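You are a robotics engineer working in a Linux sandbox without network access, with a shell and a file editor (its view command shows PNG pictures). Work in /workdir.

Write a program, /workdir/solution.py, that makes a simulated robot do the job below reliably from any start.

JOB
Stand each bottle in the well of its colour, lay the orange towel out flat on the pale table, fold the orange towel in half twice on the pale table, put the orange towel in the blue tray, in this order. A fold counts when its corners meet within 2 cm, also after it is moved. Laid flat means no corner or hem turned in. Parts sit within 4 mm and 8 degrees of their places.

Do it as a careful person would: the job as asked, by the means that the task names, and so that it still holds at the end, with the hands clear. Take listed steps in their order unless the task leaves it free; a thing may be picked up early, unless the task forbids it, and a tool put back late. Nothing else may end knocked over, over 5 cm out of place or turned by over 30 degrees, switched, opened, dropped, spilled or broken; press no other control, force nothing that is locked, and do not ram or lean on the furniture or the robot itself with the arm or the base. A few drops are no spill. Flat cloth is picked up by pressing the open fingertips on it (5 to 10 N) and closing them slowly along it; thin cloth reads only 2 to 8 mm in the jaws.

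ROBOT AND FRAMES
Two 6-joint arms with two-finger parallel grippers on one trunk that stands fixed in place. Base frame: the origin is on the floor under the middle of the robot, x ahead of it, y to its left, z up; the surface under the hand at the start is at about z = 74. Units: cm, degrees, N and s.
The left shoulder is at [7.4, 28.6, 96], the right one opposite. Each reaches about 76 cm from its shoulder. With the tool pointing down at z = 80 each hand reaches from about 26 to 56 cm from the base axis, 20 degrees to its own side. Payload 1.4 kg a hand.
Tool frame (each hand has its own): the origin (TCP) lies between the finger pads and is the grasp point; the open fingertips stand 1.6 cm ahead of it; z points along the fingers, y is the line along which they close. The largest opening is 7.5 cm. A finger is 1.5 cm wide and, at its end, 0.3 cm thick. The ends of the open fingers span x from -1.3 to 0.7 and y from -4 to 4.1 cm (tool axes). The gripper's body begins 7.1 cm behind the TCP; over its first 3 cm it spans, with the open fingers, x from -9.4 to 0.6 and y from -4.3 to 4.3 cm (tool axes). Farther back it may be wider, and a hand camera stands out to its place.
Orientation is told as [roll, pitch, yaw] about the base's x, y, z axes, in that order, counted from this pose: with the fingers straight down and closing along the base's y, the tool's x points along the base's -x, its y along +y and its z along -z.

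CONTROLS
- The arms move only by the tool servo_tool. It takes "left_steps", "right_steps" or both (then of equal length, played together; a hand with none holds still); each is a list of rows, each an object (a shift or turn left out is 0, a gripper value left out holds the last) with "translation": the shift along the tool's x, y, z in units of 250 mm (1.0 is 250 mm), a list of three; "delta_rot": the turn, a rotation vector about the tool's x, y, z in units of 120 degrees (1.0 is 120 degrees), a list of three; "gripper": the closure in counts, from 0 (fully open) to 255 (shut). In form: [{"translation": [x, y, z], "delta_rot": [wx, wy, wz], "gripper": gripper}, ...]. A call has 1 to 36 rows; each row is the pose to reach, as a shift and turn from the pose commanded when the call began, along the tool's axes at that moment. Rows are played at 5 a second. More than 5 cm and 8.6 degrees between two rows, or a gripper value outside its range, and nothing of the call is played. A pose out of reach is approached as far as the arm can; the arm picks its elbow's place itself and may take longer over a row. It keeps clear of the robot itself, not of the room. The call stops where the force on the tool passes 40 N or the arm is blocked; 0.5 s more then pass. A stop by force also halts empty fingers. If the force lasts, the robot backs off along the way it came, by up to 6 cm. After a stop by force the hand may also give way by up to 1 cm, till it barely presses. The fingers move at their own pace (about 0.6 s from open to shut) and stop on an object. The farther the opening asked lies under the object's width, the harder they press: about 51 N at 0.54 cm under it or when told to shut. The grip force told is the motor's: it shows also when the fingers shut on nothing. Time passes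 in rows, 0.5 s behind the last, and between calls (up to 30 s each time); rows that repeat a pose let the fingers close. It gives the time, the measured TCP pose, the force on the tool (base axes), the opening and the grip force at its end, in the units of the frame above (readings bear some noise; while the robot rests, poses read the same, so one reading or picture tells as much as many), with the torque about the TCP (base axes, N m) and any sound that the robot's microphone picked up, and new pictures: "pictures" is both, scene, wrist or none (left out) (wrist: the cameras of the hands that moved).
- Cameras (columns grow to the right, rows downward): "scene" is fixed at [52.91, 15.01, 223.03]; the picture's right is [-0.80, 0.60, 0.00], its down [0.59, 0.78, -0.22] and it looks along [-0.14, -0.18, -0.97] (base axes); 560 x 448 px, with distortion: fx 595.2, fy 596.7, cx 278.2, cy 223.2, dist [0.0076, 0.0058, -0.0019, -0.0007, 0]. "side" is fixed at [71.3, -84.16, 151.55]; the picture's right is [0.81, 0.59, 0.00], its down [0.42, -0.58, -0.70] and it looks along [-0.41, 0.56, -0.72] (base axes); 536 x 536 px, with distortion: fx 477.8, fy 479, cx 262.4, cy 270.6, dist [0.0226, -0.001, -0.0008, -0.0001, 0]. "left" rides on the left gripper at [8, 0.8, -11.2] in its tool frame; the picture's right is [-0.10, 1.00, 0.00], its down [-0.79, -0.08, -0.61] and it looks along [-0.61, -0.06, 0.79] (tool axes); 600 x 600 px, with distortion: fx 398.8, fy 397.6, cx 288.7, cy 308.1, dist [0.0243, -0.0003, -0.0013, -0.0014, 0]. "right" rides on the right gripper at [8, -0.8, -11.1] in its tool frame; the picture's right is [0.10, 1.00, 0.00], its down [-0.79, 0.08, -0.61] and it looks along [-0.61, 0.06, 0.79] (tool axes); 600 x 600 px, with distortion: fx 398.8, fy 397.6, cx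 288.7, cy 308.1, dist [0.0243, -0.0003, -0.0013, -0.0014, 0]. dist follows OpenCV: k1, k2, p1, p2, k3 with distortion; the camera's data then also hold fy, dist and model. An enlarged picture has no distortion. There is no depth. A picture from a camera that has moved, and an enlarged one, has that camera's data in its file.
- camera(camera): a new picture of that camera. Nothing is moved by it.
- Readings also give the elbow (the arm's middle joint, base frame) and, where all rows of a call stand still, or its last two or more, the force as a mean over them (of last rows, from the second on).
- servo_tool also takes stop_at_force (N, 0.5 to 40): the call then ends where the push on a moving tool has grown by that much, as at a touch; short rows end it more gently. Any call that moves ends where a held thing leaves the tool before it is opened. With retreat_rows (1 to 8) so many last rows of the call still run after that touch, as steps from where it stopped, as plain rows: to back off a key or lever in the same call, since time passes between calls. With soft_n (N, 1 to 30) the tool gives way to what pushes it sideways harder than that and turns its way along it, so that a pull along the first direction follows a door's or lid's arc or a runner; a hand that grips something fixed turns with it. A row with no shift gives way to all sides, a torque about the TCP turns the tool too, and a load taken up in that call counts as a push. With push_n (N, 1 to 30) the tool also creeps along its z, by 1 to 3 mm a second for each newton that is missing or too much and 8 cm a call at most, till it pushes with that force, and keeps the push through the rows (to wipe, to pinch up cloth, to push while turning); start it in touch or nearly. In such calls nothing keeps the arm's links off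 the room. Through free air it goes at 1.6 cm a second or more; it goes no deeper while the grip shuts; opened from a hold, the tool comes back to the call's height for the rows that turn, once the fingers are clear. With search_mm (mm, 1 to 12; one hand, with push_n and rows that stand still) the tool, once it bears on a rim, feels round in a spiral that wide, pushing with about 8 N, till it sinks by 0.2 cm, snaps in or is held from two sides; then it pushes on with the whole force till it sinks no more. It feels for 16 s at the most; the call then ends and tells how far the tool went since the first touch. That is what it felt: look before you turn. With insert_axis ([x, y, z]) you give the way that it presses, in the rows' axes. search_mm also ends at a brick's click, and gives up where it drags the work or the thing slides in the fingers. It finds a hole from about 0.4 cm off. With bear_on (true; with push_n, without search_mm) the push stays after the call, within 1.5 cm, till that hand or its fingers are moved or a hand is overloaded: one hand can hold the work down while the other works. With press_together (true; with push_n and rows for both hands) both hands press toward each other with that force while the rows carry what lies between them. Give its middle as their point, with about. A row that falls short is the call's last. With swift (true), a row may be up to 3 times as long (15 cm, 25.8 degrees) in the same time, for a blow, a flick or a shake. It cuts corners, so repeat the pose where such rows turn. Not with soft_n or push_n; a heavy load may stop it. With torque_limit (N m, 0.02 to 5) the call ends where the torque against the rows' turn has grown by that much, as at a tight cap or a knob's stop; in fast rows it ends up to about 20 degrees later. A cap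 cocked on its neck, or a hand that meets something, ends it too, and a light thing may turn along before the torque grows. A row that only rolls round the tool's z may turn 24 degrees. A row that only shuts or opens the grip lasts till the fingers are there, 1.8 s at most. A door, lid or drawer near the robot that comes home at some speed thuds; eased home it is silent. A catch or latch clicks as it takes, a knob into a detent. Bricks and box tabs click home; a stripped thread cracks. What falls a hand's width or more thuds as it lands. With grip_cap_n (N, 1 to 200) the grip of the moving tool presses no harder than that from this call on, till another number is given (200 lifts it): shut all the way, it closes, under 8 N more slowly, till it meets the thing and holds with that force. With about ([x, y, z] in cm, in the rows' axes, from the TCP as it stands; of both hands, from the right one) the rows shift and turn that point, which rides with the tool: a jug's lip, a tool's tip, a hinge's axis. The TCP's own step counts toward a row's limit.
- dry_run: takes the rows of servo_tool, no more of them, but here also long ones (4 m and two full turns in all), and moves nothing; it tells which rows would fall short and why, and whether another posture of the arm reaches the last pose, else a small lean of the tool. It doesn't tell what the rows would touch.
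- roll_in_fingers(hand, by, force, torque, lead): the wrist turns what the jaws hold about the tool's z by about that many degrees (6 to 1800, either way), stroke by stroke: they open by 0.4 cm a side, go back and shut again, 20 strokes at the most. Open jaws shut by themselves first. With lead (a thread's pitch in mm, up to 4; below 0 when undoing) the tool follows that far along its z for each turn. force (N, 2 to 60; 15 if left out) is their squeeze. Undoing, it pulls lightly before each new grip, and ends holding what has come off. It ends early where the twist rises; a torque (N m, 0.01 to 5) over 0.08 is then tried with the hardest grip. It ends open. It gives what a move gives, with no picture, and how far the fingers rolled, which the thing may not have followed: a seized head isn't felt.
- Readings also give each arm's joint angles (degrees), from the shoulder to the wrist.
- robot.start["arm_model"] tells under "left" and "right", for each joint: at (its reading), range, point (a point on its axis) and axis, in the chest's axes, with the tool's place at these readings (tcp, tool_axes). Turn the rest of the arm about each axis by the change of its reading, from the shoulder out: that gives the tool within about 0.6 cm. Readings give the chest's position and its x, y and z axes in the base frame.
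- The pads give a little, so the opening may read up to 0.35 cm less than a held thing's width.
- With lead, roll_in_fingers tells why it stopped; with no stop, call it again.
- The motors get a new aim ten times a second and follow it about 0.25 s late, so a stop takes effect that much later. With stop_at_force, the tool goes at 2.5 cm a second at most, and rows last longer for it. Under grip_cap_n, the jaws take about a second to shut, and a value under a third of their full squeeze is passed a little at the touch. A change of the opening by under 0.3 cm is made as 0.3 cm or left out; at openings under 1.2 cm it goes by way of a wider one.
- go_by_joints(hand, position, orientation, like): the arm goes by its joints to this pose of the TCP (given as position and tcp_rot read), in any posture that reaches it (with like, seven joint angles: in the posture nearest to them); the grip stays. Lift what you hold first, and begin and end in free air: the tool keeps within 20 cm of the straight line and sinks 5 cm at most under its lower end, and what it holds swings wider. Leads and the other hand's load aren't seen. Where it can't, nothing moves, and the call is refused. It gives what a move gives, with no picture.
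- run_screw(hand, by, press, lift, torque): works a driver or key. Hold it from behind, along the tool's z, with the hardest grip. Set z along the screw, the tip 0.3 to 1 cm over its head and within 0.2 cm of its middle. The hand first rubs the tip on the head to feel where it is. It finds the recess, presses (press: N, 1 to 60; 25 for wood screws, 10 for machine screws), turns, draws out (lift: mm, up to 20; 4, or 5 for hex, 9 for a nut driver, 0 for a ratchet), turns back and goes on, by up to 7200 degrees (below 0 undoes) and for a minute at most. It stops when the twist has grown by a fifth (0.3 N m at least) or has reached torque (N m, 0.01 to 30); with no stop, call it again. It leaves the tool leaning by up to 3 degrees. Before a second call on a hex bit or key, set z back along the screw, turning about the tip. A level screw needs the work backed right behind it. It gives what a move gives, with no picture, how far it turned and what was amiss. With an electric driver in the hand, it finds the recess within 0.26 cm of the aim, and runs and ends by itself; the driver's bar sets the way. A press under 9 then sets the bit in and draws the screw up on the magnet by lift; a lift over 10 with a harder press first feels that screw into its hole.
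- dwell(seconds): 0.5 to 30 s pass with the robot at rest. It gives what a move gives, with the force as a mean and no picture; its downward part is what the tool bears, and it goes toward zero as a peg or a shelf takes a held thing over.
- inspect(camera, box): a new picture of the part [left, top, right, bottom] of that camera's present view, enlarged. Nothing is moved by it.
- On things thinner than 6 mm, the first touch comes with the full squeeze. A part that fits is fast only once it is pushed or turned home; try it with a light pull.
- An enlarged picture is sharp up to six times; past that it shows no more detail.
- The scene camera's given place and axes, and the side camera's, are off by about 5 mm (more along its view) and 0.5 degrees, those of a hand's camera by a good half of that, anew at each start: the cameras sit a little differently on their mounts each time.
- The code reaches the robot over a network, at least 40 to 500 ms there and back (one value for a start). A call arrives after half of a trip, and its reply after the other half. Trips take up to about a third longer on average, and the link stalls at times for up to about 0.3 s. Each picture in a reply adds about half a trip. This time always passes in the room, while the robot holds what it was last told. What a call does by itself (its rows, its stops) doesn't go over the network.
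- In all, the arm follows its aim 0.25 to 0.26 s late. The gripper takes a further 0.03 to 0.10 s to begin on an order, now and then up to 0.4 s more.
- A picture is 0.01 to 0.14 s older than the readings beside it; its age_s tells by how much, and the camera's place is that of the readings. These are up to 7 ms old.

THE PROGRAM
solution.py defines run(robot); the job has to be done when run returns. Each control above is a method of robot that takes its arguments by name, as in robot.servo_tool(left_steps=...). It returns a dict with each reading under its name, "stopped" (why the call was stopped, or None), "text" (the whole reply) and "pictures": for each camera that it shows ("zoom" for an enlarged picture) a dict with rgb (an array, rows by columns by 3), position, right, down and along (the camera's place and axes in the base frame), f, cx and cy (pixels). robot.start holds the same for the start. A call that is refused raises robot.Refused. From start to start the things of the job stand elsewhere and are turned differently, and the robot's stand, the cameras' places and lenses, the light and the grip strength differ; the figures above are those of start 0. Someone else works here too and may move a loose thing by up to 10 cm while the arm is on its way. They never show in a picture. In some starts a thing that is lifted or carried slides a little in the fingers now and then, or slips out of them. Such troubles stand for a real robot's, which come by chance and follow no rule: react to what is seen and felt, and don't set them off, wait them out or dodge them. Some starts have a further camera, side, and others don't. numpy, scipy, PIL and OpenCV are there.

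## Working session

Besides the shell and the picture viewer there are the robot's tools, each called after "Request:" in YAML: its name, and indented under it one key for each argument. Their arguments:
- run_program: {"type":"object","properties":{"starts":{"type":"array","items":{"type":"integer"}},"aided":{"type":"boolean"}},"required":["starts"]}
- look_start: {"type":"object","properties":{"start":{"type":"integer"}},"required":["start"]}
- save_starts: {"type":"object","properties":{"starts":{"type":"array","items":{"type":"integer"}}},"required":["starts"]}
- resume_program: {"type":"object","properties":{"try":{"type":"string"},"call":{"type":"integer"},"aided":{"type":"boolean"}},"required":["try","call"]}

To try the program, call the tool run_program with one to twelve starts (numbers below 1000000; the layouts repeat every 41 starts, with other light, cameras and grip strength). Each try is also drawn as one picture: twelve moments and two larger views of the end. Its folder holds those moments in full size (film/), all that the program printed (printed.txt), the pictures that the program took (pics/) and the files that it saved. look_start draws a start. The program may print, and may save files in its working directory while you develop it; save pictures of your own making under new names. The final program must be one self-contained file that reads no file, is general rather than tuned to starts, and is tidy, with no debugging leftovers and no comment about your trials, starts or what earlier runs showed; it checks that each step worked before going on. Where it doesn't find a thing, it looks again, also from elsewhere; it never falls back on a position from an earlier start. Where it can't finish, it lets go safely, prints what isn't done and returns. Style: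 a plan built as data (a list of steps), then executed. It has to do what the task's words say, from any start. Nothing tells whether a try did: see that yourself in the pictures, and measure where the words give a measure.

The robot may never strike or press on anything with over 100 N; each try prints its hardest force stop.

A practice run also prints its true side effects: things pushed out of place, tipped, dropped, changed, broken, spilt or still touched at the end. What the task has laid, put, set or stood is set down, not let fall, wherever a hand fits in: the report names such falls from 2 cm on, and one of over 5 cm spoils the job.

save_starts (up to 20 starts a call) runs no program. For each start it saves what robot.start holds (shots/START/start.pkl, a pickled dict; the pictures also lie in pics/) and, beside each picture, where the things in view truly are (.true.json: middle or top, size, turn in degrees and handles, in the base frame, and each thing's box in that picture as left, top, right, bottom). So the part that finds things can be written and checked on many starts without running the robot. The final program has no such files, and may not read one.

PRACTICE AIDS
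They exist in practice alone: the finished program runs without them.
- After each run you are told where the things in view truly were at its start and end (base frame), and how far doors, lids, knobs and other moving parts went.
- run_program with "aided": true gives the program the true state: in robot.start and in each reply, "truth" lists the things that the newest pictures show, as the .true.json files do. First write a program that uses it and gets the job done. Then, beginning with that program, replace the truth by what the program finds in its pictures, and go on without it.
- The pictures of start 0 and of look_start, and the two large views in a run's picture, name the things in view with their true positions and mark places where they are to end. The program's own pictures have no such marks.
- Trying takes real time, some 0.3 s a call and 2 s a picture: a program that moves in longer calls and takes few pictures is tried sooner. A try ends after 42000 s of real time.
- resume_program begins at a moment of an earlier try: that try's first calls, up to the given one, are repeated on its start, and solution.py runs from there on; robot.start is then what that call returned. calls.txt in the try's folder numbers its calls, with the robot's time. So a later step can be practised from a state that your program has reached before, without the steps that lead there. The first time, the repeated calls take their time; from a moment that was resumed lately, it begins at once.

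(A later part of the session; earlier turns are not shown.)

```bash
cd /workdir; head -c 1500 runs/085_start59/printed.txt; grep -n "STEP\|TROUBLE" runs/085_start59/log.txt | head -30 | cut -c1-200; cat src/p5_bottles.py
```

```text
stand each bottle in its well: stopped in row 3 (left hand): the held thing left the tool; the commanded pose is now the measured one
stand each bottle in its well: stopped in row 5 (left hand): the force on the tool passed its limit at 53 N (the readings are from after the stop); the commanded pose is now the measured one
stand each bottle in its well: stopped in row 5 (left hand): the force on the tool passed its limit at 57 N (the readings are from after the stop); the commanded pose is now the measured one
stand each bottle in its well: the bottle holder is not where it was
stand each bottle in its well: the bottle holder is not in sight
stand each bottle in its well: the bottle holder is not in sight
stand each bottle in its well: the bottle holder is not in sight
stand each bottle in its well: the green bottle cannot be made out
stand each bottle in its well: the bottle holder is not in sight
stand each bottle in its well: the bottle holder is not in sight
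stand each bottle in its well: the bottle holder is not in sight
stand each bottle in its well: stopped in row 7 (left hand): the held thing left the tool; the commanded pose is now the measured one
stand each bottle in its well: the bottle holder is not in sight
stand each bottle in its well: the bottle holder is not in sight
stand each bottle in its well: the bottle holder is not in sight
stand each bottle in its well: stopped in row 5 (left hand): the force on the tool passed its limit at 59 N (the readings are fro1:[0 0s] STEP calibrate the arms and the cameras 1
21:[21 27s] STEP find the bottles' holder 1
35:[29 46s] STEP stand each bottle in its well 1
43:[34 58s] TROUBLE stopped in row 3 (left hand): the held thing left the tool; the commanded pose is now the measured one 
56:[41 73s] STEP stand each bottle in its well 2
62:[44 83s] TROUBLE stopped in row 5 (left hand): the force on the tool passed its limit at 53 N (the readings are from after the stop); the commanded pose is now the measured one 
76:[52 98s] STEP stand each bottle in its well 3
133:[96 171s] STEP stand each bottle in its well 4
139:[99 176s] TROUBLE stopped in row 5 (left hand): the force on the tool passed its limit at 57 N (the readings are from after the stop); the commanded pose is now the measured one 
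151:[107 191s] STEP stand each bottle in its well 5
176:[126 219s] STEP stand each bottle in its well 6
200:[144 244s] STEP stand each bottle in its well 7
271:[200 335s] STEP stand each bottle in its well 8
314:[234 388s] TROUBLE the bottle holder is not where it was 
324:[243 406s] TROUBLE the bottle holder is not in sight 
332:[251 417s] TROUBLE the bottle holder is not in sight 
340:[259 428s] TROUBLE the bottle holder is not in sight 
341:[259 428s] STEP stand each bottle in its well 9
355:[270 449s] TROUBLE the green bottle cannot be made out 
364:[279 467s] TROUBLE the bottle holder is not in sight 
372:[287 478s] TROUBLE the bottle holder is not in sight 
380:[295 489s] TROUBLE the bottle holder is not in sight 
381:[295 489s] STEP stand each bottle in its well 10
387:[299 497s] TROUBLE stopped in row 7 (left hand): the held thing left the tool; the commanded pose is now the measured one 
397:[308 508s] TROUBLE the bottle holder is not in sight 
405:[315 513s] TROUBLE the bottle holder is not in sight 
415:[324 525s] TROUBLE the bottle holder is not in sight 
416:[324 525s] STEP stand each bottle in its well 11
425:[329 536s] TROUBLE stopped in row 5 (left hand): the force on the tool passed its limit at 59 N (the readings are from after the stop); the commanded pose is now the measured one 
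435:[337 549s] TROUBLE the bottle holder is not in sight 
# ---------------------------------------------------------------- bottles

BOTTLE_SQUEEZE = 40
PAD = np.array([0.0, 0.0, 0.8])
YAWS = np.arange(0, 360, 15)

# The hand, the tool's pose in the bottle's frame, the jaws' opening and where the bottle goes.
Transfer = namedtuple("Transfer", "hand grip opening place")
Held = namedtuple("Held", "hand colour grip")


def joined(a, b):
    """Pose b, given in the frame of pose a, in the base frame."""
    return Pose(a.p + (a.R @ b.p[..., None])[..., 0], a.R @ b.R)


def inverted(pose):
    return Pose(-pose.p @ pose.R, pose.R.T)


def grip_at(height, R):
    return Pose(height * UP - R @ PAD, R)


def aloft(pose):
    return Pose(at_height(pose.p, TRAVEL_Z + 2.5), pose.R)


def view_of(rig, room, points):
    """A scene view of some points, with the arms out of the way."""
    raise_hands(rig, room.obstacles())
    clear_view(rig, points[points[:, 0] > 16], room.obstacles())
    return rig.look(points)


def views_from_elsewhere(rig, room):
    """Views of the table from each hand's camera, as its raised arm swings in from its own side."""
    raise_hands(rig, room.obstacles())
    for hand, side in HANDS.items():
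        make_way(rig, opposite(hand), room.obstacles())
        for facing in (20, -15, -50):
            pose = forward(hand, [side * facing, -12, 100, 72, 0, 0])
            if clearance(hand, pose, room.obstacles()) > 2:
                approach(rig, {hand: pose}, room.obstacles(), rest=1)
                yield rig.hand_view(hand)


def first_found(find, *series):
    """What find makes of the first view that serves, in one series of views after the other."""
    reason = None
    for view in itertools.chain(*series):
        try:
            return find(view)
        except Trouble as trouble:
            dbg("NOT FOUND", trouble)  #dbg
            reason = reason or trouble
    raise Trouble(reason)


def closer_views_of_holder(rig, room):
    if room.holder:
        yield view_of(rig, room, room.holder.pose.p + circle(21))
    yield view_of(rig, room, first_found(find_holder, views_from_elsewhere(rig, room)).pose.p + circle(21))


def search_table(rig, room):
    """Find the wall and the towel; gives points that take in the bottles and their holder."""
    clear_view(rig, Grid((17, -15), (55, 55), 4).points(), room.obstacles())
    view, points = rig.look(TABLE.corners()), TABLE.points()
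    room.wall = room.wall or find_wall(view)

    def where(mask):
        return points[morph(mask_from_above(view, mask, TABLE), cv2.MORPH_OPEN, 2)][::7]

    room.cloth = where(coloured(view, "orange") & broad_patches(view, "orange"))
    white = (norm(tint(view)) < 0.12) & (view.rgb[..., 1] * view.balance[1] > 100)
    things = where(np.any([coloured(view, colour) for colour in COLOURS] + [white], axis=0)
                   & ~broad_patches(view, "pale blue"))
    things = things[np.all((things[:, :2] > [16, -35]) & (things[:, :2] < 72), axis=1)
                    & (local(room.wall, things)[:, 1] < -0.8) & ~behind_arms(rig, things)]
    return (things[:, None] + circle(5, count=8)).reshape(-1, 3) if len(things) else BENCH.corners()


def survey_bench(rig, room):
    """Find the holder, the board and the bottles in a scene view."""
    raise_hands(rig, room.obstacles())
    if len(room.bottles) < len(COLOURS):
        extent = search_table(rig, room)
    else:
        extent = np.vstack([bottle.p + circle(11, count=8) for bottle in room.bottles.values()]
                           + [placed(room.holder.pose, rectangle(34, 16))])
    view = view_of(rig, room, extent)
    room.holder = first_found(find_holder, [view], closer_views_of_holder(rig, room))
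    room.board, room.bottles = find_board(view, room.holder), {}
    for colour in COLOURS:
        if not room.held or colour != room.held.colour:
            with contextlib.suppress(Trouble):
                room.bottles[colour] = find_bottle(room, colour, view)


def reach_cost(rig, hand, poses, obstacles, opening):
    """The cost of coming down to these poses from above."""
    rise = aloft(poses).p - poses.p
    return sum(weight * awkwardness(rig, hand, shifted(poses, share * rise), obstacles, opening)
               for share, weight in ((0, 1), (0.35, 0.2), (1, 0.5)))


def plan_transfer(rig, room, colour, leans, spins, height, places, place_costs=0.0):
    """The cost of the easiest way to take a bottle to one of these places, and that way."""
    obstacles, openings, plans = room.obstacles(but=[colour]), (5.0, 3.8), []
    for hand, lean in itertools.product(HANDS, leans):
        grips = grip_at(height, attitude(spins, lean))
        picks = joined(room.bottles[colour], grips)
        taking = np.array([reach_cost(rig, hand, picks, obstacles, opening) + 5 - opening
                           for opening in openings])
        if np.isinf(taking.min()):
            continue
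        ends = joined(places, chosen(grips, 0))
        total = (taking[..., None] + reach_cost(rig, hand, ends, obstacles, 3.9) + place_costs
                 + (norm(inverse(hand, picks)[:, None] - inverse(hand, ends)) / 200) ** 2)
        wide, k, m = np.unravel_index(total.argmin(), total.shape)
        place = joined(chosen(ends, m), inverted(chosen(grips, k)))
        plans.append((total.min() + ((lean - np.median(leans)) / 25) ** 2 + 2 * (hand == "right"),
                      Transfer(hand, chosen(grips, k), openings[wide], place)))
    return min(plans, key=itemgetter(0), default=(np.inf, None))


def colourless(view):
    """Where a view shows the dark fingers, deep shade or a label."""
    dark = (view.rgb * view.balance).max(-1) < 75
    return morph(dark | (norm(tint(view)) < 0.17), cv2.MORPH_OPEN, 2)


def see_bottle(view, room, colour):
    """The pose of a resting bottle in a hand camera's view."""
    guess = room.bottles[colour]
    region = np.vstack([circle(BOTTLE_RADIUS + 3, z) for z in (-2, BOTTLE_HEIGHT + 2)])
    others = [morph(coloured(view, other), cv2.MORPH_OPEN, 7) for other in COLOURS if other != colour]
    others, blank = np.any(others, axis=0), colourless(view)
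    seen = fit_bottle(view, colour, room.holder, placed(guess, region),
                      lambda mask: refit_bottle(view, mask, guess, others | blank & ~mask))
    dbg("before grip", colour, seen.p - guess.p)  #dbg
    return seen


def holds_bottle(rig, room):
    return bool(room.held) and 2.3 < rig.arms[room.held.hand].opening < 3.2


def fetch_bottle(rig, room, colour, transfer):
    """Pick a bottle up and bring it high over its place."""
    hand, bottle = transfer.hand, room.bottles[colour]
    make_way(rig, opposite(hand), room.obstacles())
    pick = joined(bottle, transfer.grip)
    approach(rig, {hand: aloft(pick)}, room.obstacles(), opening=transfer.opening)
    if not rig.arms[hand].camera.shows(local(aloft(pick), placed(bottle, BOTTLE)), 25).all():
        rig.go(hand, shifted(pick, (5.5 if stands(bottle) else 3.5) * UP))
    seen = see_bottle(rig.hand_view(hand), room, colour)
    pick = joined(seen, transfer.grip)
    gap = clearance(hand, pick, room.obstacles(but=[colour]), transfer.opening)
    if norm(seen.p - bottle.p) > 3 or min(gap + 0.5, rig.arms[hand].slack(pick)) < 0:
        raise Trouble(f"the {colour} bottle is not where it was")
    descend(rig, hand, pick, 0.3)
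    rig.set_jaws([hand], 0.0, rest=2, grip_cap_n=BOTTLE_SQUEEZE)
    if rig.arms[hand].opening > 2.9:
        rig.call("dwell", seconds=0.7)
    room.held = Held(hand, colour, joined(inverted(seen), rig.arms[hand].pose))
    if not holds_bottle(rig, room):
        room.missed[colour, stands(bottle)] += 1
        raise Trouble(f"the {hand} hand missed the {colour} bottle")
    del room.bottles[colour], room.missed[colour, True], room.missed[colour, False]
    rig.go(hand, shifted(pick, 1.5 * UP), aloft(pick))
    approach(rig, {hand: aloft(joined(transfer.place, transfer.grip))}, room.obstacles())


def held_pose(rig, room):
    if not holds_bottle(rig, room):
        raise Trouble(f"the {room.held.colour} bottle has left the {room.held.hand} hand")
    return joined(rig.arms[room.held.hand].pose, inverted(room.held.grip))


def lower_bottle(rig, room, place, up):
    """Lower the held bottle to the level of a place or to a touch; gives how far it stays above."""
    hand, arm = room.held.hand, rig.arms[room.held.hand]
    above = (held_pose(rig, room).p - place.p) @ up
    for level in np.linspace(above, -0.1, 2 + int(max(above, 0) / 1.6))[1:]:
        stopped = rig.move({hand: [shifted(arm.aim, (level - above) * up)]}, speed=3, loaded=True)
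        above = (held_pose(rig, room).p - place.p) @ up
        dbg("lowered", level, local(place, held_pose(rig, room).p))  #dbg
        if above > level + (0.25 if arm.force[2] > 7 else 0.45):
            if not stopped:
                rig.move({hand: [shifted(arm.aim, (above - level - 0.1) * up)]}, loaded=True)
            break
    return above


def release_bottle(rig, room, place):
    hand, room.bottles[room.held.colour] = room.held.hand, place
    rig.set_jaws([hand], 3.9, grip_cap_n=200, loaded=True)
    room.held = None
    rig.move({hand: [shifted(rig.arms[hand].aim, z * UP) for z in (1.5, 4.5)]})
    raise_hands(rig, room.obstacles(), [hand])


def set_bottle_down(rig, room, place):
    descend(rig, room.held.hand, shifted(joined(place, room.held.grip), 1.2 * UP), 0.5)
    lower_bottle(rig, room, shifted(place, -0.9 * UP), UP)
    release_bottle(rig, room, place)


def sight_well(rig, room):
    """Fit the holder in the hand's camera, from where the hand and its load do not hide the well."""
    hand, colour, _ = room.held
    view, start = rig.hand_view(hand), rig.arms[hand].aim
    shifts = combinations(*[(0, -3, 3, -6, 6, -9, 9)] * 2, (0, 5)).T
    ring = placed(room.over_well(colour, 0), circle(RING_RADIUS))
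    load = np.vstack([placed(held_pose(rig, room), BOTTLE), rig.arms[hand].tip])
    rows = view.pixel(ring - shifts[:, None])[..., 1]
    seen = (view.shows(ring - shifts[:, None], 10) & (rows < view.pixel(load)[:, 1].min())).mean(1)
    if seen[0] < 0.6:
        poses = Pose(start.p + shifts, np.tile(start.R, (len(shifts), 1, 1)))
        cost = awkwardness(rig, hand, poses, room.obstacles(), 3.0) + norm(shifts) - 40 * seen
        rig.go(hand, chosen(poses, cost.argmin()))
        view = rig.hand_view(hand)
        rig.go(hand, start)
    room.holder = fit_holder(view, room.holder)


def insert_bottle(rig, room, colour):
    """Take a standing bottle to its well, and see that it stands there."""
    over_well = partial(room.over_well, colour)
    cost, transfer = plan_transfer(rig, room, colour, range(-50, 51, 10), YAWS, 4.4,
                                   stacked([over_well(-WELL_DEPTH, yaw) for yaw in YAWS]))
    if np.isinf(cost):
        raise Trouble(f"no grip takes the {colour} bottle to its well")
    hand, arm = transfer.hand, rig.arms[transfer.hand]
    facing = bearing(transfer.place.R[:, 0] @ room.holder.pose.R)
    dbg("INSERT", colour, cost, hand, transfer.grip.R[:, 2], transfer.opening)  #dbg
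    fetch_bottle(rig, room, colour, transfer)
    sight_well(rig, room)
    descend(rig, hand, joined(over_well(1.2, facing), room.held.grip), 0.5)
    with contextlib.suppress(Trouble):
        room.holder = fit_holder(rig.hand_view(hand), room.holder)
    rig.settle(hand, joined(over_well(0.6, facing), room.held.grip), 0.1)
    dbg("aligned", local(over_well(0), held_pose(rig, room).p))  #dbg
    seat, up = over_well(-WELL_DEPTH), room.holder.pose.R[:, 2]
    if lower_bottle(rig, room, seat, up) > 0.8:
        rig.move({hand: [arm.aim]}, rest=2, push_n=6, search_mm=6,
                 insert_axis=(-up @ arm.aim.R).tolist())
        dbg("SEARCHED", local(over_well(0), held_pose(rig, room).p))  #dbg
    if local(seat, held_pose(rig, room).p)[2] > 0.8:
        raise Trouble(f"the {colour} bottle does not go into its well")
    release_bottle(rig, room, seat)
    if not shows_seated(rig.hand_view(hand), room, colour):
        survey_bench(rig, room)


def free_places(room, colour, near, upright):
    """Poses in which a bottle can be put down with room around it, and a cost for each."""
    radius = BOTTLE_RADIUS if upright else BOTTLE_HEIGHT / 2
    spots = Grid((23, -6), (52, 56), 3).points().reshape(-1, 3)
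    grounds = room.ground(spots[:, None] + circle(radius + 1.2, count=12))
    spots = at_height(spots, grounds[:, 0])
    gap = np.min([box_distance(box, spots + 2 * UP) for box in room.obstacles(but=[colour, "board"])]
                 + [room.off_towel(spots)], axis=0)
    cost = 4 * np.clip(1 - (gap - radius) / 7, 0, 1) ** 2 + (norm(spots - near) / 40) ** 2
    fit = (np.ptp(grounds, axis=1) == 0) & (gap > radius + 1.5)
    spot, yaw = combinations(np.flatnonzero(fit), YAWS[::2]).astype(int)
    if upright:
        return Pose(spots[spot], turn_by(yaw[:, None] * UP)), cost[spot]
    return lying_pose(spots[spot], yaw), cost[spot]


def park_bottle(rig, room):
    """Put the held bottle down on a free place."""
    (hand, colour, grip), now = room.held, held_pose(rig, room)
    places, costs = free_places(room, colour, now.p, stands(now))
    costs += reach_cost(rig, hand, joined(places, grip), room.obstacles(), 3.9)
    if np.isinf(costs.min()):
        raise Trouble(f"there is no place to put the {colour} bottle down")
    place = chosen(places, costs.argmin())
    approach(rig, {hand: aloft(joined(place, grip))}, room.obstacles())
    set_bottle_down(rig, room, place)


def part_bottles(rig, room, colour):
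    """Open the fingers in the groove between a lying bottle and its neighbour."""
    middles = {name: placed(bottle, 3 * UP) for name, bottle in room.bottles.items()
               if not stands(bottle)}
    pair = sorted(middles, key=lambda name: norm(middles[name] - middles[colour]))[:2]
    groove = np.mean([middles[name] for name in pair], axis=0) + 1.05 * UP
    flip, lean = combinations((0, 180), range(-40, 41, 10))
    poses = tip_pose(groove, attitude(bearing(room.bottles[colour].R[:, 2]) + flip, lean))
    costs = {hand: awkwardness(rig, hand, poses, room.obstacles(but=pair), 3.0) + (lean / 25) ** 2
             for hand in HANDS}
    hand = min(HANDS, key=lambda name: costs[name].min())
    if not 2 < norm(middles[pair[0]] - middles[pair[-1]]) < 4.8 or np.isinf(costs[hand].min()):
        raise Trouble(f"the {colour} bottle lies where no hand can take it")
    pose = chosen(poses, costs[hand].argmin())
    make_way(rig, opposite(hand), room.obstacles())
    approach(rig, {hand: aloft(pose)}, room.obstacles(), opening=0.0)
    descend(rig, hand, shifted(pose, 1.2 * UP), 0.2)
    pose = shifted(rig.arms[hand].aim, -1.2 * UP)
    rig.go(hand, pose, opening=[0, 0, 1.3, 1.7, 2.1, 2.5, 2.9], loaded=True)
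    rig.hand_view(hand)  #dbg
    rig.go(hand, aloft(pose))
    survey_bench(rig, room)


def plan_righting(rig, room, colour):
    """How to stand a lying bottle on a free place, or else lay it where that can be done.

    In a tight spot, the hand may take it near either end, and tilt aside as far as the table lets it.
    """
    def best(leans, heights, tilts, places, costs):
        few = np.argsort(costs)[:900]
        return min((plan_transfer(rig, room, colour, sign * leans, np.add(spin, tilts), height,
                                  chosen(places, few), costs[few])
                    for sign, spin in ((1, 0), (-1, 180)) for height in heights), key=itemgetter(0))

    near = room.bottles[colour].p
    cost, transfer = best(np.arange(36, 61, 6), [4.4], [0], *free_places(room, colour, near, True))
    if cost < 12:
        return cost, transfer
    places, costs = free_places(room, colour, near, False)
    costs += 2 * np.min([reach_cost(rig, hand, joined(places, grip_at(4.4, R)),
                                    room.obstacles(but=[colour]), 5.0) + (hand == "right")
                         for hand in HANDS for R in (attitude(0, 54), attitude(180, -48))], axis=0)
    cost, transfer = best(np.arange(60, 121, 15), [3.0], [0], places, costs)
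    if np.isfinite(cost):
        return cost, transfer
    return best(np.arange(36, 145, 6), [1.8, 4.4], [0, 16, -16], places, costs)


def seat_bottle(rig, room, colour):
    """Stand a bottle in its well, by way of other places if it lies."""
    for _ in range(4):
        if colour not in room.bottles:
            room.bottles[colour] = first_found(partial(find_bottle, room, colour), views_from_elsewhere(rig, room))
        if room.seated(colour):
            return
        if stands(room.bottles[colour]):
            insert_bottle(rig, room, colour)
            return
        cost, transfer = plan_righting(rig, room, colour)
        if np.isinf(cost):
            dbg("PART", colour)  #dbg
            part_bottles(rig, room, colour)
        else:
            dbg("STAND", colour, cost, transfer.hand, transfer.grip.R[:, 2], transfer.opening, transfer.place.p, stands(transfer.place))  #dbg
            fetch_bottle(rig, room, colour, transfer)
            set_bottle_down(rig, room, transfer.place)


def all_seated(room):
    return all(map(room.seated, COLOURS))


def seat_next_bottle(rig, room):
    """A well by the wall comes first, then standing bottles, then those with few neighbours."""
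    def rank(colour):
        bottle = room.bottles.get(colour)
        if not bottle:
            return 9
        if local(room.wall, room.over_well(colour, 0).p)[1] > -7.5:
            return -1
        return 0 if stands(bottle) else sum(norm(other.p - bottle.p) < 4.5
                                            for other in room.bottles.values())

    colour = min(itertools.filterfalse(room.seated, COLOURS),
                 key=lambda colour: (room.tries[colour] // 2, rank(colour)))
    room.tries[colour] += 1
    seat_bottle(rig, room, colour)
    if all_seated(room):
        survey_bench(rig, room)
```

View /workdir/runs/085_start59/film.png

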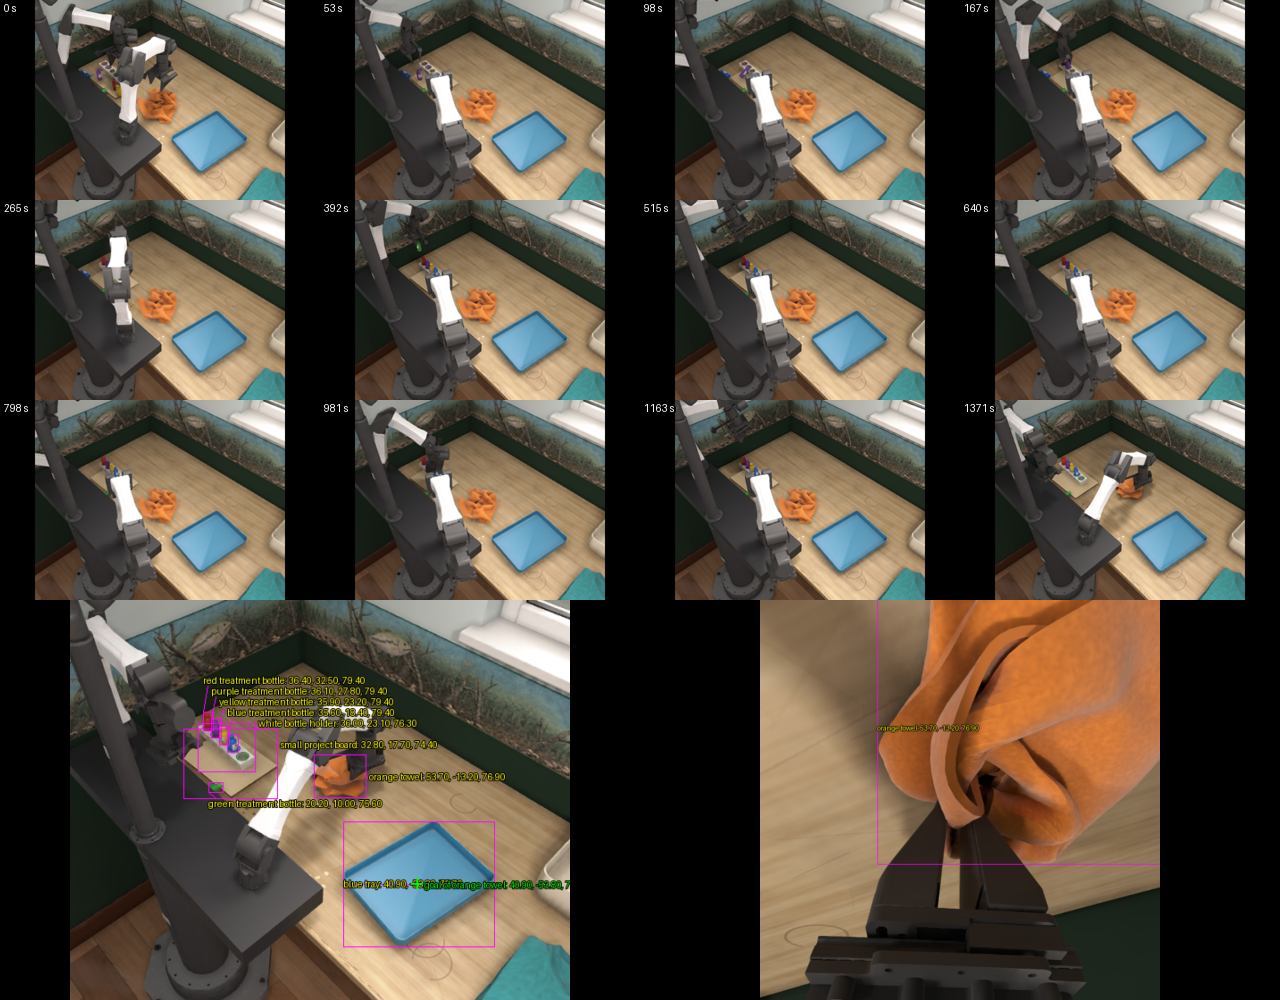

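```bash
cd /workdir && sed -n '1,75p;133,140p;296,345p;381,430p' runs/085_start59/log.txt | cut -c1-230; cat dev/c2.py
```

```text
[0 0s] STEP calibrate the arms and the cameras 1
[1 1s]    mv l tip [26.89  4.34 95.65] err [-0.01 -0.01  0.  ] 0.1 F [ 0.2 -0.4  0.6] w 7.51   
[1 1s]    mv r tip [ 33.19 -21.43  95.67] err [0. 0. 0.] 0.11 F [0.2 0.5 0.2] w 7.51   
[2 5s]    mv l tip [19.02  7.41 98.04] err [ 0.02 -0.08  0.01] 0.27 F [ 0.8 -1.6  0.1] w 7.51   
[2 5s]    mv r tip [ -4.82 -53.6   98.01] err [ 0.17 -0.05 -0.02] 0.37 F [ 1.6 -0.5  0.2] w 7.51   
[7 11s]    mv l tip [31.03 15.61 92.42] err [-0.06  0.    0.02] 0.24 F [-0.9  0.3  0. ] w 0.0   
[7 11s]    mv r tip [ 30.97 -15.53  92.19] err [-0.12  0.09 -0.22] 0.37 F [-2.3 -1.9 -1.2] w 0.0   
[9 11s] calibration [1, 1] [-0.88 -0.22  1.3  -0.41] cost 6.68
[10 14s]    mv l tip [44.36 16.03 89.43] err [-0.1  -0.03  0.03] 0.6 F [-5.   0.8 -1.1] w 0.0   
[10 14s]    mv r tip [ 44.45 -16.1   89.4 ] err [-0.02 -0.02 -0.  ] 0.5 F [-3.1 -1.  -1. ] w 0.0   
[12 14s] calibration [2, 2] [-0.99  0.04  1.07 -0.57] cost 10.62
[13 19s]    mv l tip [61.92 14.86 93.82] err [-0.09 -0.12  0.08] 0.22 F [-2.7  0.7 -0.6] w 0.0   
[13 19s]    mv r tip [ 62.06 -15.19  93.68] err [ 0.04 -0.22 -0.06] 0.17 F [-2.1 -0.8 -1.7] w 0.0   
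[15 19s] calibration [3, 3] [-1.12  0.08  1.1  -0.61] cost 14.98
[16 24s]    mv l tip [46.31 16.78 90.4 ] err [-0.02 -0.01 -0.07] 0.2 F [ 3.4 -1.   0.4] w 0.0   
[16 24s]    mv r tip [ 46.43 -16.72  90.35] err [ 0.09  0.07 -0.11] 0.32 F [3.5 1.1 0.8] w 0.0   
[18 24s] calibration [4, 4] [-1.26  0.03  0.92 -0.49] cost 22.41
[19 27s]    mv l tip [36.34 21.72 94.43] err [ 0.06 -0.13 -0.01] 0.24 F [-0.8  0.6 -1.8] w 0.0   
[19 27s]    mv r tip [ 36.39 -21.88  94.38] err [ 0.1  -0.03 -0.06] 0.36 F [ 1.2 -0.3  0. ] w 0.0   
[21 27s] calibration [5, 5] [-1.22  0.01  0.91 -0.62] cost 25.04
[21 27s] STEP find the bottles' holder 1
[22 34s]    mv l tip [ 22.31  28.42 143.87] err [ 0.14  0.1  -0.05] 0.14 F [ 0.5 -0.8  2.3] w 0.0   
[22 34s]    mv r tip [ -5.05 -53.52  97.91] err [-0.06  0.05 -0.12] 0.38 F [ 1.8  1.7 -1.3] w 0.0   
[24 38s]    mv r tip [ 22.67 -49.91  98.08] err [-0.05  0.01  0.05] 0.14 F [-1.6  1.8 -1.7] w 0.0   
[25 38s] NOT FOUND the bottle holder is not in sight
[26 42s]    mv l tip [ 30.64  23.33 103.18] err [ 0.01 -0.07  0.07] 0.33 F [-0.5  0.7 -1.4] w 0.0   
[27 42s] holder fit 1714 1714 0.11 [-0.06 -0.05 -0.    0.01 -0.01  0.36]
[28 46s]    mv r tip [ -4.96 -53.51  97.93] err [ 0.03  0.07 -0.1 ] 0.24 F [ 0.6  1.6 -1.7] w 0.0   
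[29 46s] holder fit 1696 1696 0.12 [-0.05 -0.06 -0.01  0.01 -0.05  0.4 ]
[29 46s] pieces purple [0.06] 0
[29 46s] bottle purple [26.18 25.02 74.9 ] [0. 0. 1.]
[29 46s] pieces blue [0.92] 0
[29 46s] pieces green [0.01] 0
[29 46s] bottle green [22.67 14.13 75.45] [-1.   -0.08  0.  ]
[29 46s] STEP stand each bottle in its well 1
[29 46s] INSERT purple 1.17 left [ 0.  0. -1.] 5.0
[30 53s]    mv l tip [26.16 25.07 88.9 ] err [-0.01 -0.05  0.  ] 0.13 F [ 1.1 -0.9  0.5] w 4.96   
[31 53s] pieces purple [0.13, 0.06] 1
[31 53s] before grip purple [-0.2  -0.15  0.  ]
[32 55s]    mv l tip [25.76 24.96 78.59] err [-0.21 -0.    0.1 ] 0.23 F [ 0.1 -1.2  1.7] w 4.96   
[33 57s]    mv l tip [25.9  24.99 78.57] err [-0.06  0.04  0.07] 0.17 F [-1.7 -1.4  1. ] w 2.79 {'grip_cap_n': 40}  
[34 58s]    mv l tip [25.73 24.85 88.91] err [-0.24 -0.11  0.01] 0.25 F [-0.6  0.2 -1.5] w 0.0  stopped in row 3 (left hand): the held thing left the tool; the commanded pose is now the measured one 
[34 58s] TROUBLE stopped in row 3 (left hand): the held thing left the tool; the commanded pose is now the measured one 
[35 60s]    mv l tip [25.72 24.86 88.91] err [ 0.    0.01 -0.01] 0.08 F [ 0.7  0.6 -0.4] w 3.91 {'grip_cap_n': 200}  
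[35 60s]    mv r tip [ -4.98 -53.52  97.95] err [ 0.01  0.05 -0.08] 0.25 F [ 0.4  0.6 -0.2] w 3.91 {'grip_cap_n': 200}  
[36 66s]    mv l tip [ 22.12  28.45 143.92] err [-0.06  0.14  0.01] 0.33 F [ 0.5  0.2 -1.3] w 3.91   
[38 69s]    mv r tip [ 22.74 -50.    97.91] err [ 0.03 -0.08 -0.12] 0.11 F [-0.8  0.3 -0.7] w 3.91   
[39 69s] NOT FOUND the bottle holder is not in sight
[40 73s]    mv r tip [ -4.96 -53.49  97.91] err [ 0.03  0.08 -0.12] 0.24 F [ 0.4  1.7 -1.3] w 3.91   
[41 73s] holder fit 1552 1552 0.12 [-0.07 -0.02 -0.01  0.01 -0.03  0.36]
[41 73s] pieces purple [0.29] 0
[41 73s] bottle purple [27.72 25.6  76.35] [0.94 0.35 0.  ]
[41 73s] pieces blue [0.74] 0
[41 73s] pieces green [0.04] 0
[41 73s] bottle green [22.66 14.09 75.45] [-1.    0.01  0.  ]
[41 73s] STEP stand each bottle in its well 2
[41 73s] STAND green 2.65 left [ 0.97 -0.    0.26] 5.0 [49.   15.46 75.45] False
[42 81s]    mv l tip [19.56 14.05 88.96] err [ 0.02 -0.08  0.03] 0.35 F [-2.7  1.5 -0.8] w 5.0   
[43 81s] pieces green [0.18, 0.08] 1
[43 81s] before grip green [-0.09 -0.38  0.  ]
[44 83s]    mv l tip [19.01 13.32 79.26] err [-0.39 -0.43  4.61] 1.57 F [1.1 0.3 3.6] w 5.0  stopped in row 5 (left hand): the force on the tool passed its limit at 53 N (the readings are from after the stop); the commanded pose i
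[44 83s] TROUBLE stopped in row 5 (left hand): the force on the tool passed its limit at 53 N (the readings are from after the stop); the commanded pose is now the measured one 
[45 84s]    mv l tip [19.25 13.2  79.15] err [ 0.23 -0.13 -0.1 ] 0.79 F [ 2.3 -1.2  2.8] w 3.91 {'grip_cap_n': 200}  ['stops so far: 1, the hardest at 53 N']
[45 84s]    mv r tip [ -4.98 -53.5   97.93] err [ 0.01  0.06 -0.1 ] 0.24 F [ 0.6  0.  -0.3] w 3.91 {'grip_cap_n': 200}  ['stops so far: 1, the hardest at 53 N']
[46 85s]    mv l tip [18.95 13.48 87.82] err [-0.05  0.14 -0.16] 0.78 F [ 0.6  0.2 -1.9] w 3.91   ['stops so far: 1, the hardest at 53 N']
[47 91s]    mv l tip [ 21.36  27.85 143.94] err [-0.75 -0.37 -0.02] 0.89 F [ 0.7  1.4 -1.3] w 3.91   ['stops so far: 1, the hardest at 53 N']
[49 94s]    mv r tip [ 22.81 -49.83  97.81] err [ 0.1   0.09 -0.22] 0.13 F [-0.2  0.6 -0.3] w 3.91   ['stops so far: 1, the hardest at 53 N']
[50 94s] NOT FOUND the bottle holder is not in sight
[51 98s]    mv r tip [ -4.82 -53.49  98.08] err [0.18 0.09 0.05] 0.41 F [ 1.   1.5 -2.2] w 3.91   ['stops so far: 1, the hardest at 53 N']
[52 98s] holder fit 1503 1503 0.12 [-0.04 -0.06 -0.01  0.   -0.04  0.37]
[52 98s] pieces purple [0.31] 0
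[52 98s] bottle purple [27.71 25.62 76.35] [0.94 0.35 0.  ]
[52 98s] pieces blue [1.01] 0
[52 98s] pieces green [0.02] 0
[52 98s] bottle green [22.62 14.23 75.45] [-0.99 -0.16  0.  ]
[96 171s] STEP stand each bottle in its well 4
[96 171s] STAND green 3.52 left [ 0.97 -0.    0.26] 5.0 [49.   15.46 75.45] False
[97 174s]    mv l tip [19.62 13.68 89.1 ] err [ 0.08 -0.07  0.18] 0.43 F [ 2.  -1.6  0.2] w 5.0   ['stops so far: 1, the hardest at 53 N']
[98 174s] pieces green [0.46, 0.14] 1
[98 174s] before grip green [-0.04 -0.46  0.  ]
[99 176s]    mv l tip [19.01 13.56 79.14] err [-0.41 -0.33  4.48] 1.78 F [-1.  -0.4  2.6] w 5.0  stopped in row 5 (left hand): the force on the tool passed its limit at 57 N (the readings are from after the stop); the commanded po
[99 176s] TROUBLE stopped in row 5 (left hand): the force on the tool passed its limit at 57 N (the readings are from after the stop); the commanded pose is now the measured one 
[100 177s]    mv l tip [19.2  13.34 79.13] err [ 0.19 -0.23 -0.  ] 0.61 F [ 0.7 -0.8  3.3] w 3.91 {'grip_cap_n': 200}  ['stops so far: 2, the hardest at 57 N']
[220 369s]    mv l tip [49.71 14.46 78.52] err [-0.15  0.13 -0.31] 0.82 F [-2.  0.  0.] w 2.79   ['stops so far: 2, the hardest at 57 N']
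[221 370s]    mv l tip [49.82 14.54 77.63] err [-0.04  0.21 -0.26] 0.82 F [-1.9 -0.2  1. ] w 2.79   ['stops so far: 2, the hardest at 57 N']
[221 370s] lowered 0.84 [-0.26 -0.08  0.89]
[222 371s]    mv l tip [49.81 14.33 77.19] err [-0.06  0.01  0.27] 0.53 F [-2.7  0.3  3.3] w 2.79   ['stops so far: 2, the hardest at 57 N']
[222 371s] lowered -0.1 [ 0.03 -0.08  0.44]
[223 372s]    mv l tip [49.81 14.36 77.3 ] err [-0.04  0.04 -0.06] 0.43 F [-0.8 -0.8  0.3] w 2.79   ['stops so far: 2, the hardest at 57 N']
[224 373s]    mv l tip [49.7  14.44 77.11] err [-0.14  0.12 -0.23] 0.17 F [-1.3  0.4 -0.5] w 3.88 {'grip_cap_n': 200}  ['stops so far: 2, the hardest at 57 N']
[225 374s]    mv l tip [49.83 14.38 81.55] err [-0.    0.07 -0.29] 0.22 F [-0.1  0.3 -1.1] w 3.88   ['stops so far: 2, the hardest at 57 N']
[226 376s]    mv l tip [49.87 14.42 87.69] err [ 0.04  0.1  -0.31] 0.21 F [-0.3 -0.1 -2.3] w 3.88   ['stops so far: 2, the hardest at 57 N']
[226 376s] INSERT green 2.85 left [-0.24  0.24 -0.94] 5.0
[227 379s]    mv l tip [50.17 15.21 88.83] err [-0.08 -0.07 -0.2 ] 0.62 F [ 4.1 -2.6  0.9] w 4.96   ['stops so far: 2, the hardest at 57 N']
[228 379s] pieces green [0.05] 0
[228 379s] before grip green [0.09 0.61 0.  ]
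[229 381s]    mv l tip [50.03 15.93 77.6 ] err [-0.31  0.05 -0.08] 0.64 F [ 0.6 -0.1  1.3] w 4.96   ['stops so far: 2, the hardest at 57 N']
[230 382s]    mv l tip [50.35 15.93 77.64] err [-0.23  0.1  -0.1 ] 0.67 F [-4.   2.2  0.7] w 4.96   ['stops so far: 2, the hardest at 57 N']
[231 384s]    mv l tip [50.33 15.9  77.6 ] err [-0.24  0.06 -0.14] 0.67 F [ 0.3 -0.7  0.1] w 2.75 {'grip_cap_n': 40}  ['stops so far: 2, the hardest at 57 N']
[232 386s]    mv l tip [50.04 15.97 88.68] err [-0.29  0.09 -0.35] 0.59 F [ 4.1 -1.9 -0.3] w 2.75   ['stops so far: 2, the hardest at 57 N']
[233 388s]    mv l tip [35.96 37.9  89.28] err [ 0.2  -0.03  0.24] 0.17 F [-2.2 -0.2 -0.1] w 2.75   ['stops so far: 2, the hardest at 57 N']
[234 388s] TROUBLE the bottle holder is not where it was 
[235 392s]    mv r tip [ -4.91 -53.52  98.12] err [0.09 0.06 0.09] 0.57 F [-0.4 -0.4  1.2] w 3.91   ['stops so far: 2, the hardest at 57 N']
[237 395s]    mv r tip [ 22.75 -49.76  97.99] err [ 0.04  0.16 -0.04] 0.38 F [-0.5  0.7 -0.2] w 3.91   ['stops so far: 2, the hardest at 57 N']
[238 395s] NOT FOUND the bottle holder is not in sight
[239 401s]    mv l tip [ 22.64  28.2  144.  ] err [ 0.47 -0.11  0.08] 0.51 F [-1.2 -0.6  0.7] w 2.75   ['stops so far: 2, the hardest at 57 N']
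[239 401s]    mv r tip [ -4.88 -53.45  98.09] err [0.11 0.13 0.06] 0.34 F [ 0.2  1.6 -0.4] w 3.91   ['stops so far: 2, the hardest at 57 N']
[240 401s] NOT FOUND the bottle holder is not in sight
[241 406s]    mv l tip [ 30.68  23.39 103.31] err [ 0.04 -0.01  0.2 ] 0.5 F [-0.9 -0.3 -1.5] w 2.75   ['stops so far: 2, the hardest at 57 N']
[242 406s] holder fit 837 856 0.1 [-0.09 -0.04  0.01  0.01 -0.23  0.32]
[243 406s] NOT FOUND the bottle holder is not in sight
[243 406s] TROUBLE the bottle holder is not in sight 
[245 411s]    mv r tip [ 22.82 -49.74  97.81] err [ 0.12  0.19 -0.22] 0.52 F [ 1.3 -0.9  0.3] w 3.91   ['stops so far: 2, the hardest at 57 N']
[246 411s] NOT FOUND the bottle holder is not in sight
[247 414s]    mv r tip [ -4.82 -53.52  98.08] err [0.18 0.05 0.05] 0.5 F [0.1 0.  0.4] w 3.91   ['stops so far: 2, the hardest at 57 N']
[248 414s] NOT FOUND the bottle holder is not in sight
[249 417s]    mv l tip [ 30.7   23.39 103.33] err [ 0.06 -0.01  0.22] 0.5 F [-0.5  0.   0.2] w 2.75   ['stops so far: 2, the hardest at 57 N']
[250 417s] holder fit 797 822 0.11 [-0.08 -0.02  0.06 -0.05 -0.36  0.13]
[251 417s] NOT FOUND the bottle holder is not in sight
[251 417s] TROUBLE the bottle holder is not in sight 
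[253 422s]    mv r tip [ 22.79 -49.73  97.81] err [ 0.08  0.2  -0.22] 0.45 F [-0.7  1.4 -0.2] w 3.91   ['stops so far: 2, the hardest at 57 N']
[254 422s] NOT FOUND the bottle holder is not in sight
[255 425s]    mv r tip [ -4.87 -53.39  98.02] err [ 0.13  0.19 -0.01] 0.55 F [1.2 0.2 1. ] w 3.91   ['stops so far: 2, the hardest at 57 N']
[256 425s] NOT FOUND the bottle holder is not in sight
[257 428s]    mv l tip [ 30.7   23.38 103.33] err [ 0.06 -0.02  0.22] 0.5 F [-0.4  0.1 -0.2] w 2.75   ['stops so far: 2, the hardest at 57 N']
[258 428s] holder fit 821 850 0.11 [-0.1  -0.03  0.01 -0.01 -0.37  0.37]
[259 428s] NOT FOUND the bottle holder is not in sight
[259 428s] TROUBLE the bottle holder is not in sight 
[259 428s] STEP stand each bottle in its well 9
[260 431s]    mv l tip [ 30.65  23.4  103.24] err [0.02 0.   0.13] 0.31 F [ 1.3 -0.8  0. ] w 2.75   ['stops so far: 2, the hardest at 57 N']
[261 431s] pieces green [4.99] 0
[261 431s] NOT FOUND the green bottle cannot be made out
[262 434s]    mv l tip [ 22.36  10.42 103.12] err [-0.04 -0.06  0.01] 0.42 F [ 0.8 -1.3  0.7] w 2.75   ['stops so far: 2, the hardest at 57 N']
[295 489s] STEP stand each bottle in its well 10
[296 492s]    mv l tip [ 30.7   23.41 103.29] err [0.06 0.01 0.18] 0.39 F [-0.2 -0.7  0.8] w 2.75   ['stops so far: 2, the hardest at 57 N']
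[297 492s] pieces green [4.92] 0
[297 492s] NOT FOUND the green bottle cannot be made out
[298 495s]    mv l tip [ 22.53  10.37 103.26] err [ 0.13 -0.1   0.15] 0.57 F [ 0.8 -0.4  0. ] w 0.54  stopped in row 7 (left hand): the held thing left the tool; the commanded pose is now the measured one ['heard: thud', 'stops so
[299 497s]    mv l tip [ 30.67  23.45 103.23] err [0.05 0.06 0.11] 0.28 F [-2.   0.8 -1.9] w 0.0   ['stops so far: 2, the hardest at 57 N']
[299 497s] TROUBLE stopped in row 7 (left hand): the held thing left the tool; the commanded pose is now the measured one 
[300 498s]    mv l tip [ 30.67  23.46 103.24] err [0.06 0.07 0.13] 0.28 F [-0.9  0.8 -1.1] w 3.91 {'grip_cap_n': 200}  ['stops so far: 2, the hardest at 57 N']
[300 498s]    mv r tip [ -4.89 -53.4   98.15] err [0.11 0.16 0.12] 0.42 F [-0.2 -0.2 -0.2] w 3.91 {'grip_cap_n': 200}  ['stops so far: 2, the hardest at 57 N']
[302 502s]    mv r tip [ 22.74 -49.71  98.05] err [0.03 0.21 0.02] 0.21 F [-1.2  2.6 -2.3] w 3.91   ['stops so far: 2, the hardest at 57 N']
[303 502s] NOT FOUND the bottle holder is not in sight
[304 505s]    mv r tip [ -4.84 -53.41  98.17] err [0.15 0.16 0.14] 0.42 F [-0.1  1.6 -1.5] w 3.91   ['stops so far: 2, the hardest at 57 N']
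[305 505s] NOT FOUND the bottle holder is not in sight
[306 508s]    mv l tip [ 30.57  23.39 103.15] err [-0.05  0.    0.03] 0.4 F [1.  0.1 1.2] w 3.91   ['stops so far: 2, the hardest at 57 N']
[307 508s] holder fit 929 959 0.11 [-0.01 -0.08  0.04 -0.08 -0.18  0.31]
[308 508s] NOT FOUND the bottle holder is not in sight
[308 508s] TROUBLE the bottle holder is not in sight 
[309 510s]    mv l tip [ 30.56  23.39 103.14] err [-0.05  0.    0.02] 0.39 F [0.9 0.4 1.2] w 3.91 {'grip_cap_n': 200}  ['stops so far: 2, the hardest at 57 N']
[309 510s]    mv r tip [ -4.86 -53.42  98.18] err [0.14 0.14 0.15] 0.44 F [ 0.6  1.  -1.1] w 3.91 {'grip_cap_n': 200}  ['stops so far: 2, the hardest at 57 N']
[311 510s] NOT FOUND the bottle holder is not in sight
[312 510s] NOT FOUND the bottle holder is not in sight
[313 513s]    mv l tip [ 30.65  23.34 103.16] err [ 0.02 -0.06  0.04] 0.38 F [-0.8  0.3 -0.4] w 3.91   ['stops so far: 2, the hardest at 57 N']
[314 513s] holder fit 923 949 0.11 [-0.03 -0.05  0.01 -0.03 -0.31  0.27]
[315 513s] NOT FOUND the bottle holder is not in sight
[315 513s] TROUBLE the bottle holder is not in sight 
[316 515s]    mv l tip [ 30.63  23.37 103.18] err [ 0.01 -0.02  0.06] 0.3 F [0.6 0.  0.6] w 3.91 {'grip_cap_n': 200}  ['stops so far: 2, the hardest at 57 N']
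[316 515s]    mv r tip [ -4.87 -53.43  98.19] err [0.13 0.13 0.16] 0.44 F [1.1 0.1 0.3] w 3.91 {'grip_cap_n': 200}  ['stops so far: 2, the hardest at 57 N']
[318 519s]    mv r tip [ 22.81 -49.62  97.91] err [ 0.1   0.3  -0.12] 0.33 F [-0.7  0.6 -1.1] w 3.91   ['stops so far: 2, the hardest at 57 N']
[319 519s] NOT FOUND the bottle holder is not in sight
[320 522s]    mv r tip [ -4.8  -53.48  98.09] err [0.2  0.09 0.06] 0.52 F [ 0.6  2.6 -0.9] w 3.91   ['stops so far: 2, the hardest at 57 N']
[321 522s] NOT FOUND the bottle holder is not in sight
[322 525s]    mv l tip [ 30.59  23.38 103.08] err [-0.04 -0.01 -0.04] 0.28 F [ 0.3 -0.4  0.6] w 3.91   ['stops so far: 2, the hardest at 57 N']
[323 525s] holder fit 937 962 0.11 [-0.02 -0.01  0.02 -0.08 -0.23  0.44]
[324 525s] NOT FOUND the bottle holder is not in sight
[324 525s] TROUBLE the bottle holder is not in sight 
[324 525s] STEP stand each bottle in its well 11
[325 528s]    mv l tip [ 30.59  23.39 103.07] err [-0.04  0.   -0.05] 0.28 F [-0.2  0.4  0.5] w 3.91   ['stops so far: 2, the hardest at 57 N']
[326 528s] pieces green [0.08] 0
[326 528s] bottle green [32.34 11.69 76.35] [0.87 0.5  0.  ]
[326 528s] STAND green 6.17 left [ 0.97 -0.    0.26] 3.8 [47.   20.   75.45] False
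[327 533s]    mv l tip [34.97 13.24 88.98] err [-0.05  0.    0.06] 0.27 F [0.1 0.4 0.1] w 3.91   ['stops so far: 2, the hardest at 57 N']
[328 533s] pieces green [0.19] 0
[328 533s] before grip green [-0.36 -0.09  0.  ]
[329 536s]    mv l tip [34.47 13.66 78.1 ] err [0.06 0.01 2.57] 1.76 F [-1.  -1.4  4.8] w 3.91  stopped in row 5 (left hand): the force on the tool passed its limit at 59 N (the readings are from after the stop); the commanded pos
[329 536s] TROUBLE stopped in row 5 (left hand): the force on the tool passed its limit at 59 N (the readings are from after the stop); the commanded pose is now the measured one 
[330 536s]    mv l tip [34.49 13.67 78.08] err [ 0.03  0.   -0.02] 0.14 F [-2.8 -2.4  7.6] w 3.88 {'grip_cap_n': 200}  ['stops so far: 3, the hardest at 59 N']
[330 536s]    mv r tip [ -4.81 -53.48  98.11] err [0.19 0.08 0.08] 0.67 F [-1.  -0.5  0.9] w 3.91 {'grip_cap_n': 200}  ['stops so far: 3, the hardest at 59 N']
[331 538s]    mv l tip [34.53 13.9  87.72] err [ 0.09  0.22 -0.28] 0.27 F [-0.6 -0.5 -0.3] w 3.91   ['stops so far: 3, the hardest at 59 N']
[332 544s]    mv l tip [ 22.61  28.38 143.55] err [ 0.43  0.06 -0.36] 0.64 F [-0.3  0.7  0.7] w 3.91   ['stops so far: 3, the hardest at 59 N']
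[333 544s] NOT FOUND the bottle holder is not in sight
# c2.py cols size run:n[,n..] ... : montage of views, rotated upright
import sys; sys.path.insert(0,'/workdir/dev')
from v import views
from sol import *
ims=[];k=int(sys.argv[1]);w=int(sys.argv[2])
for a in sys.argv[3:]:
    run,ns=a.split(':');V={v.n:v for v in views(run)}
    for n in ns.split(','):
        v=V[int(n)];im=v.rgb
        im=cv2.resize(im,(w,w),interpolation=cv2.INTER_AREA)
        ims.append(cv2.putText(np.ascontiguousarray(im),'%s:%s %s'%(run[-2:],n,v.name),(5,20),0,0.6,(0,255,0),2))
while len(ims)%k: ims.append(0*ims[0])
cv2.imwrite('/workdir/viz/a.jpg',np.vstack([np.hstack(ims[i:i+k]) for i in range(0,len(ims),k)])[...,::-1],[1,90])
```

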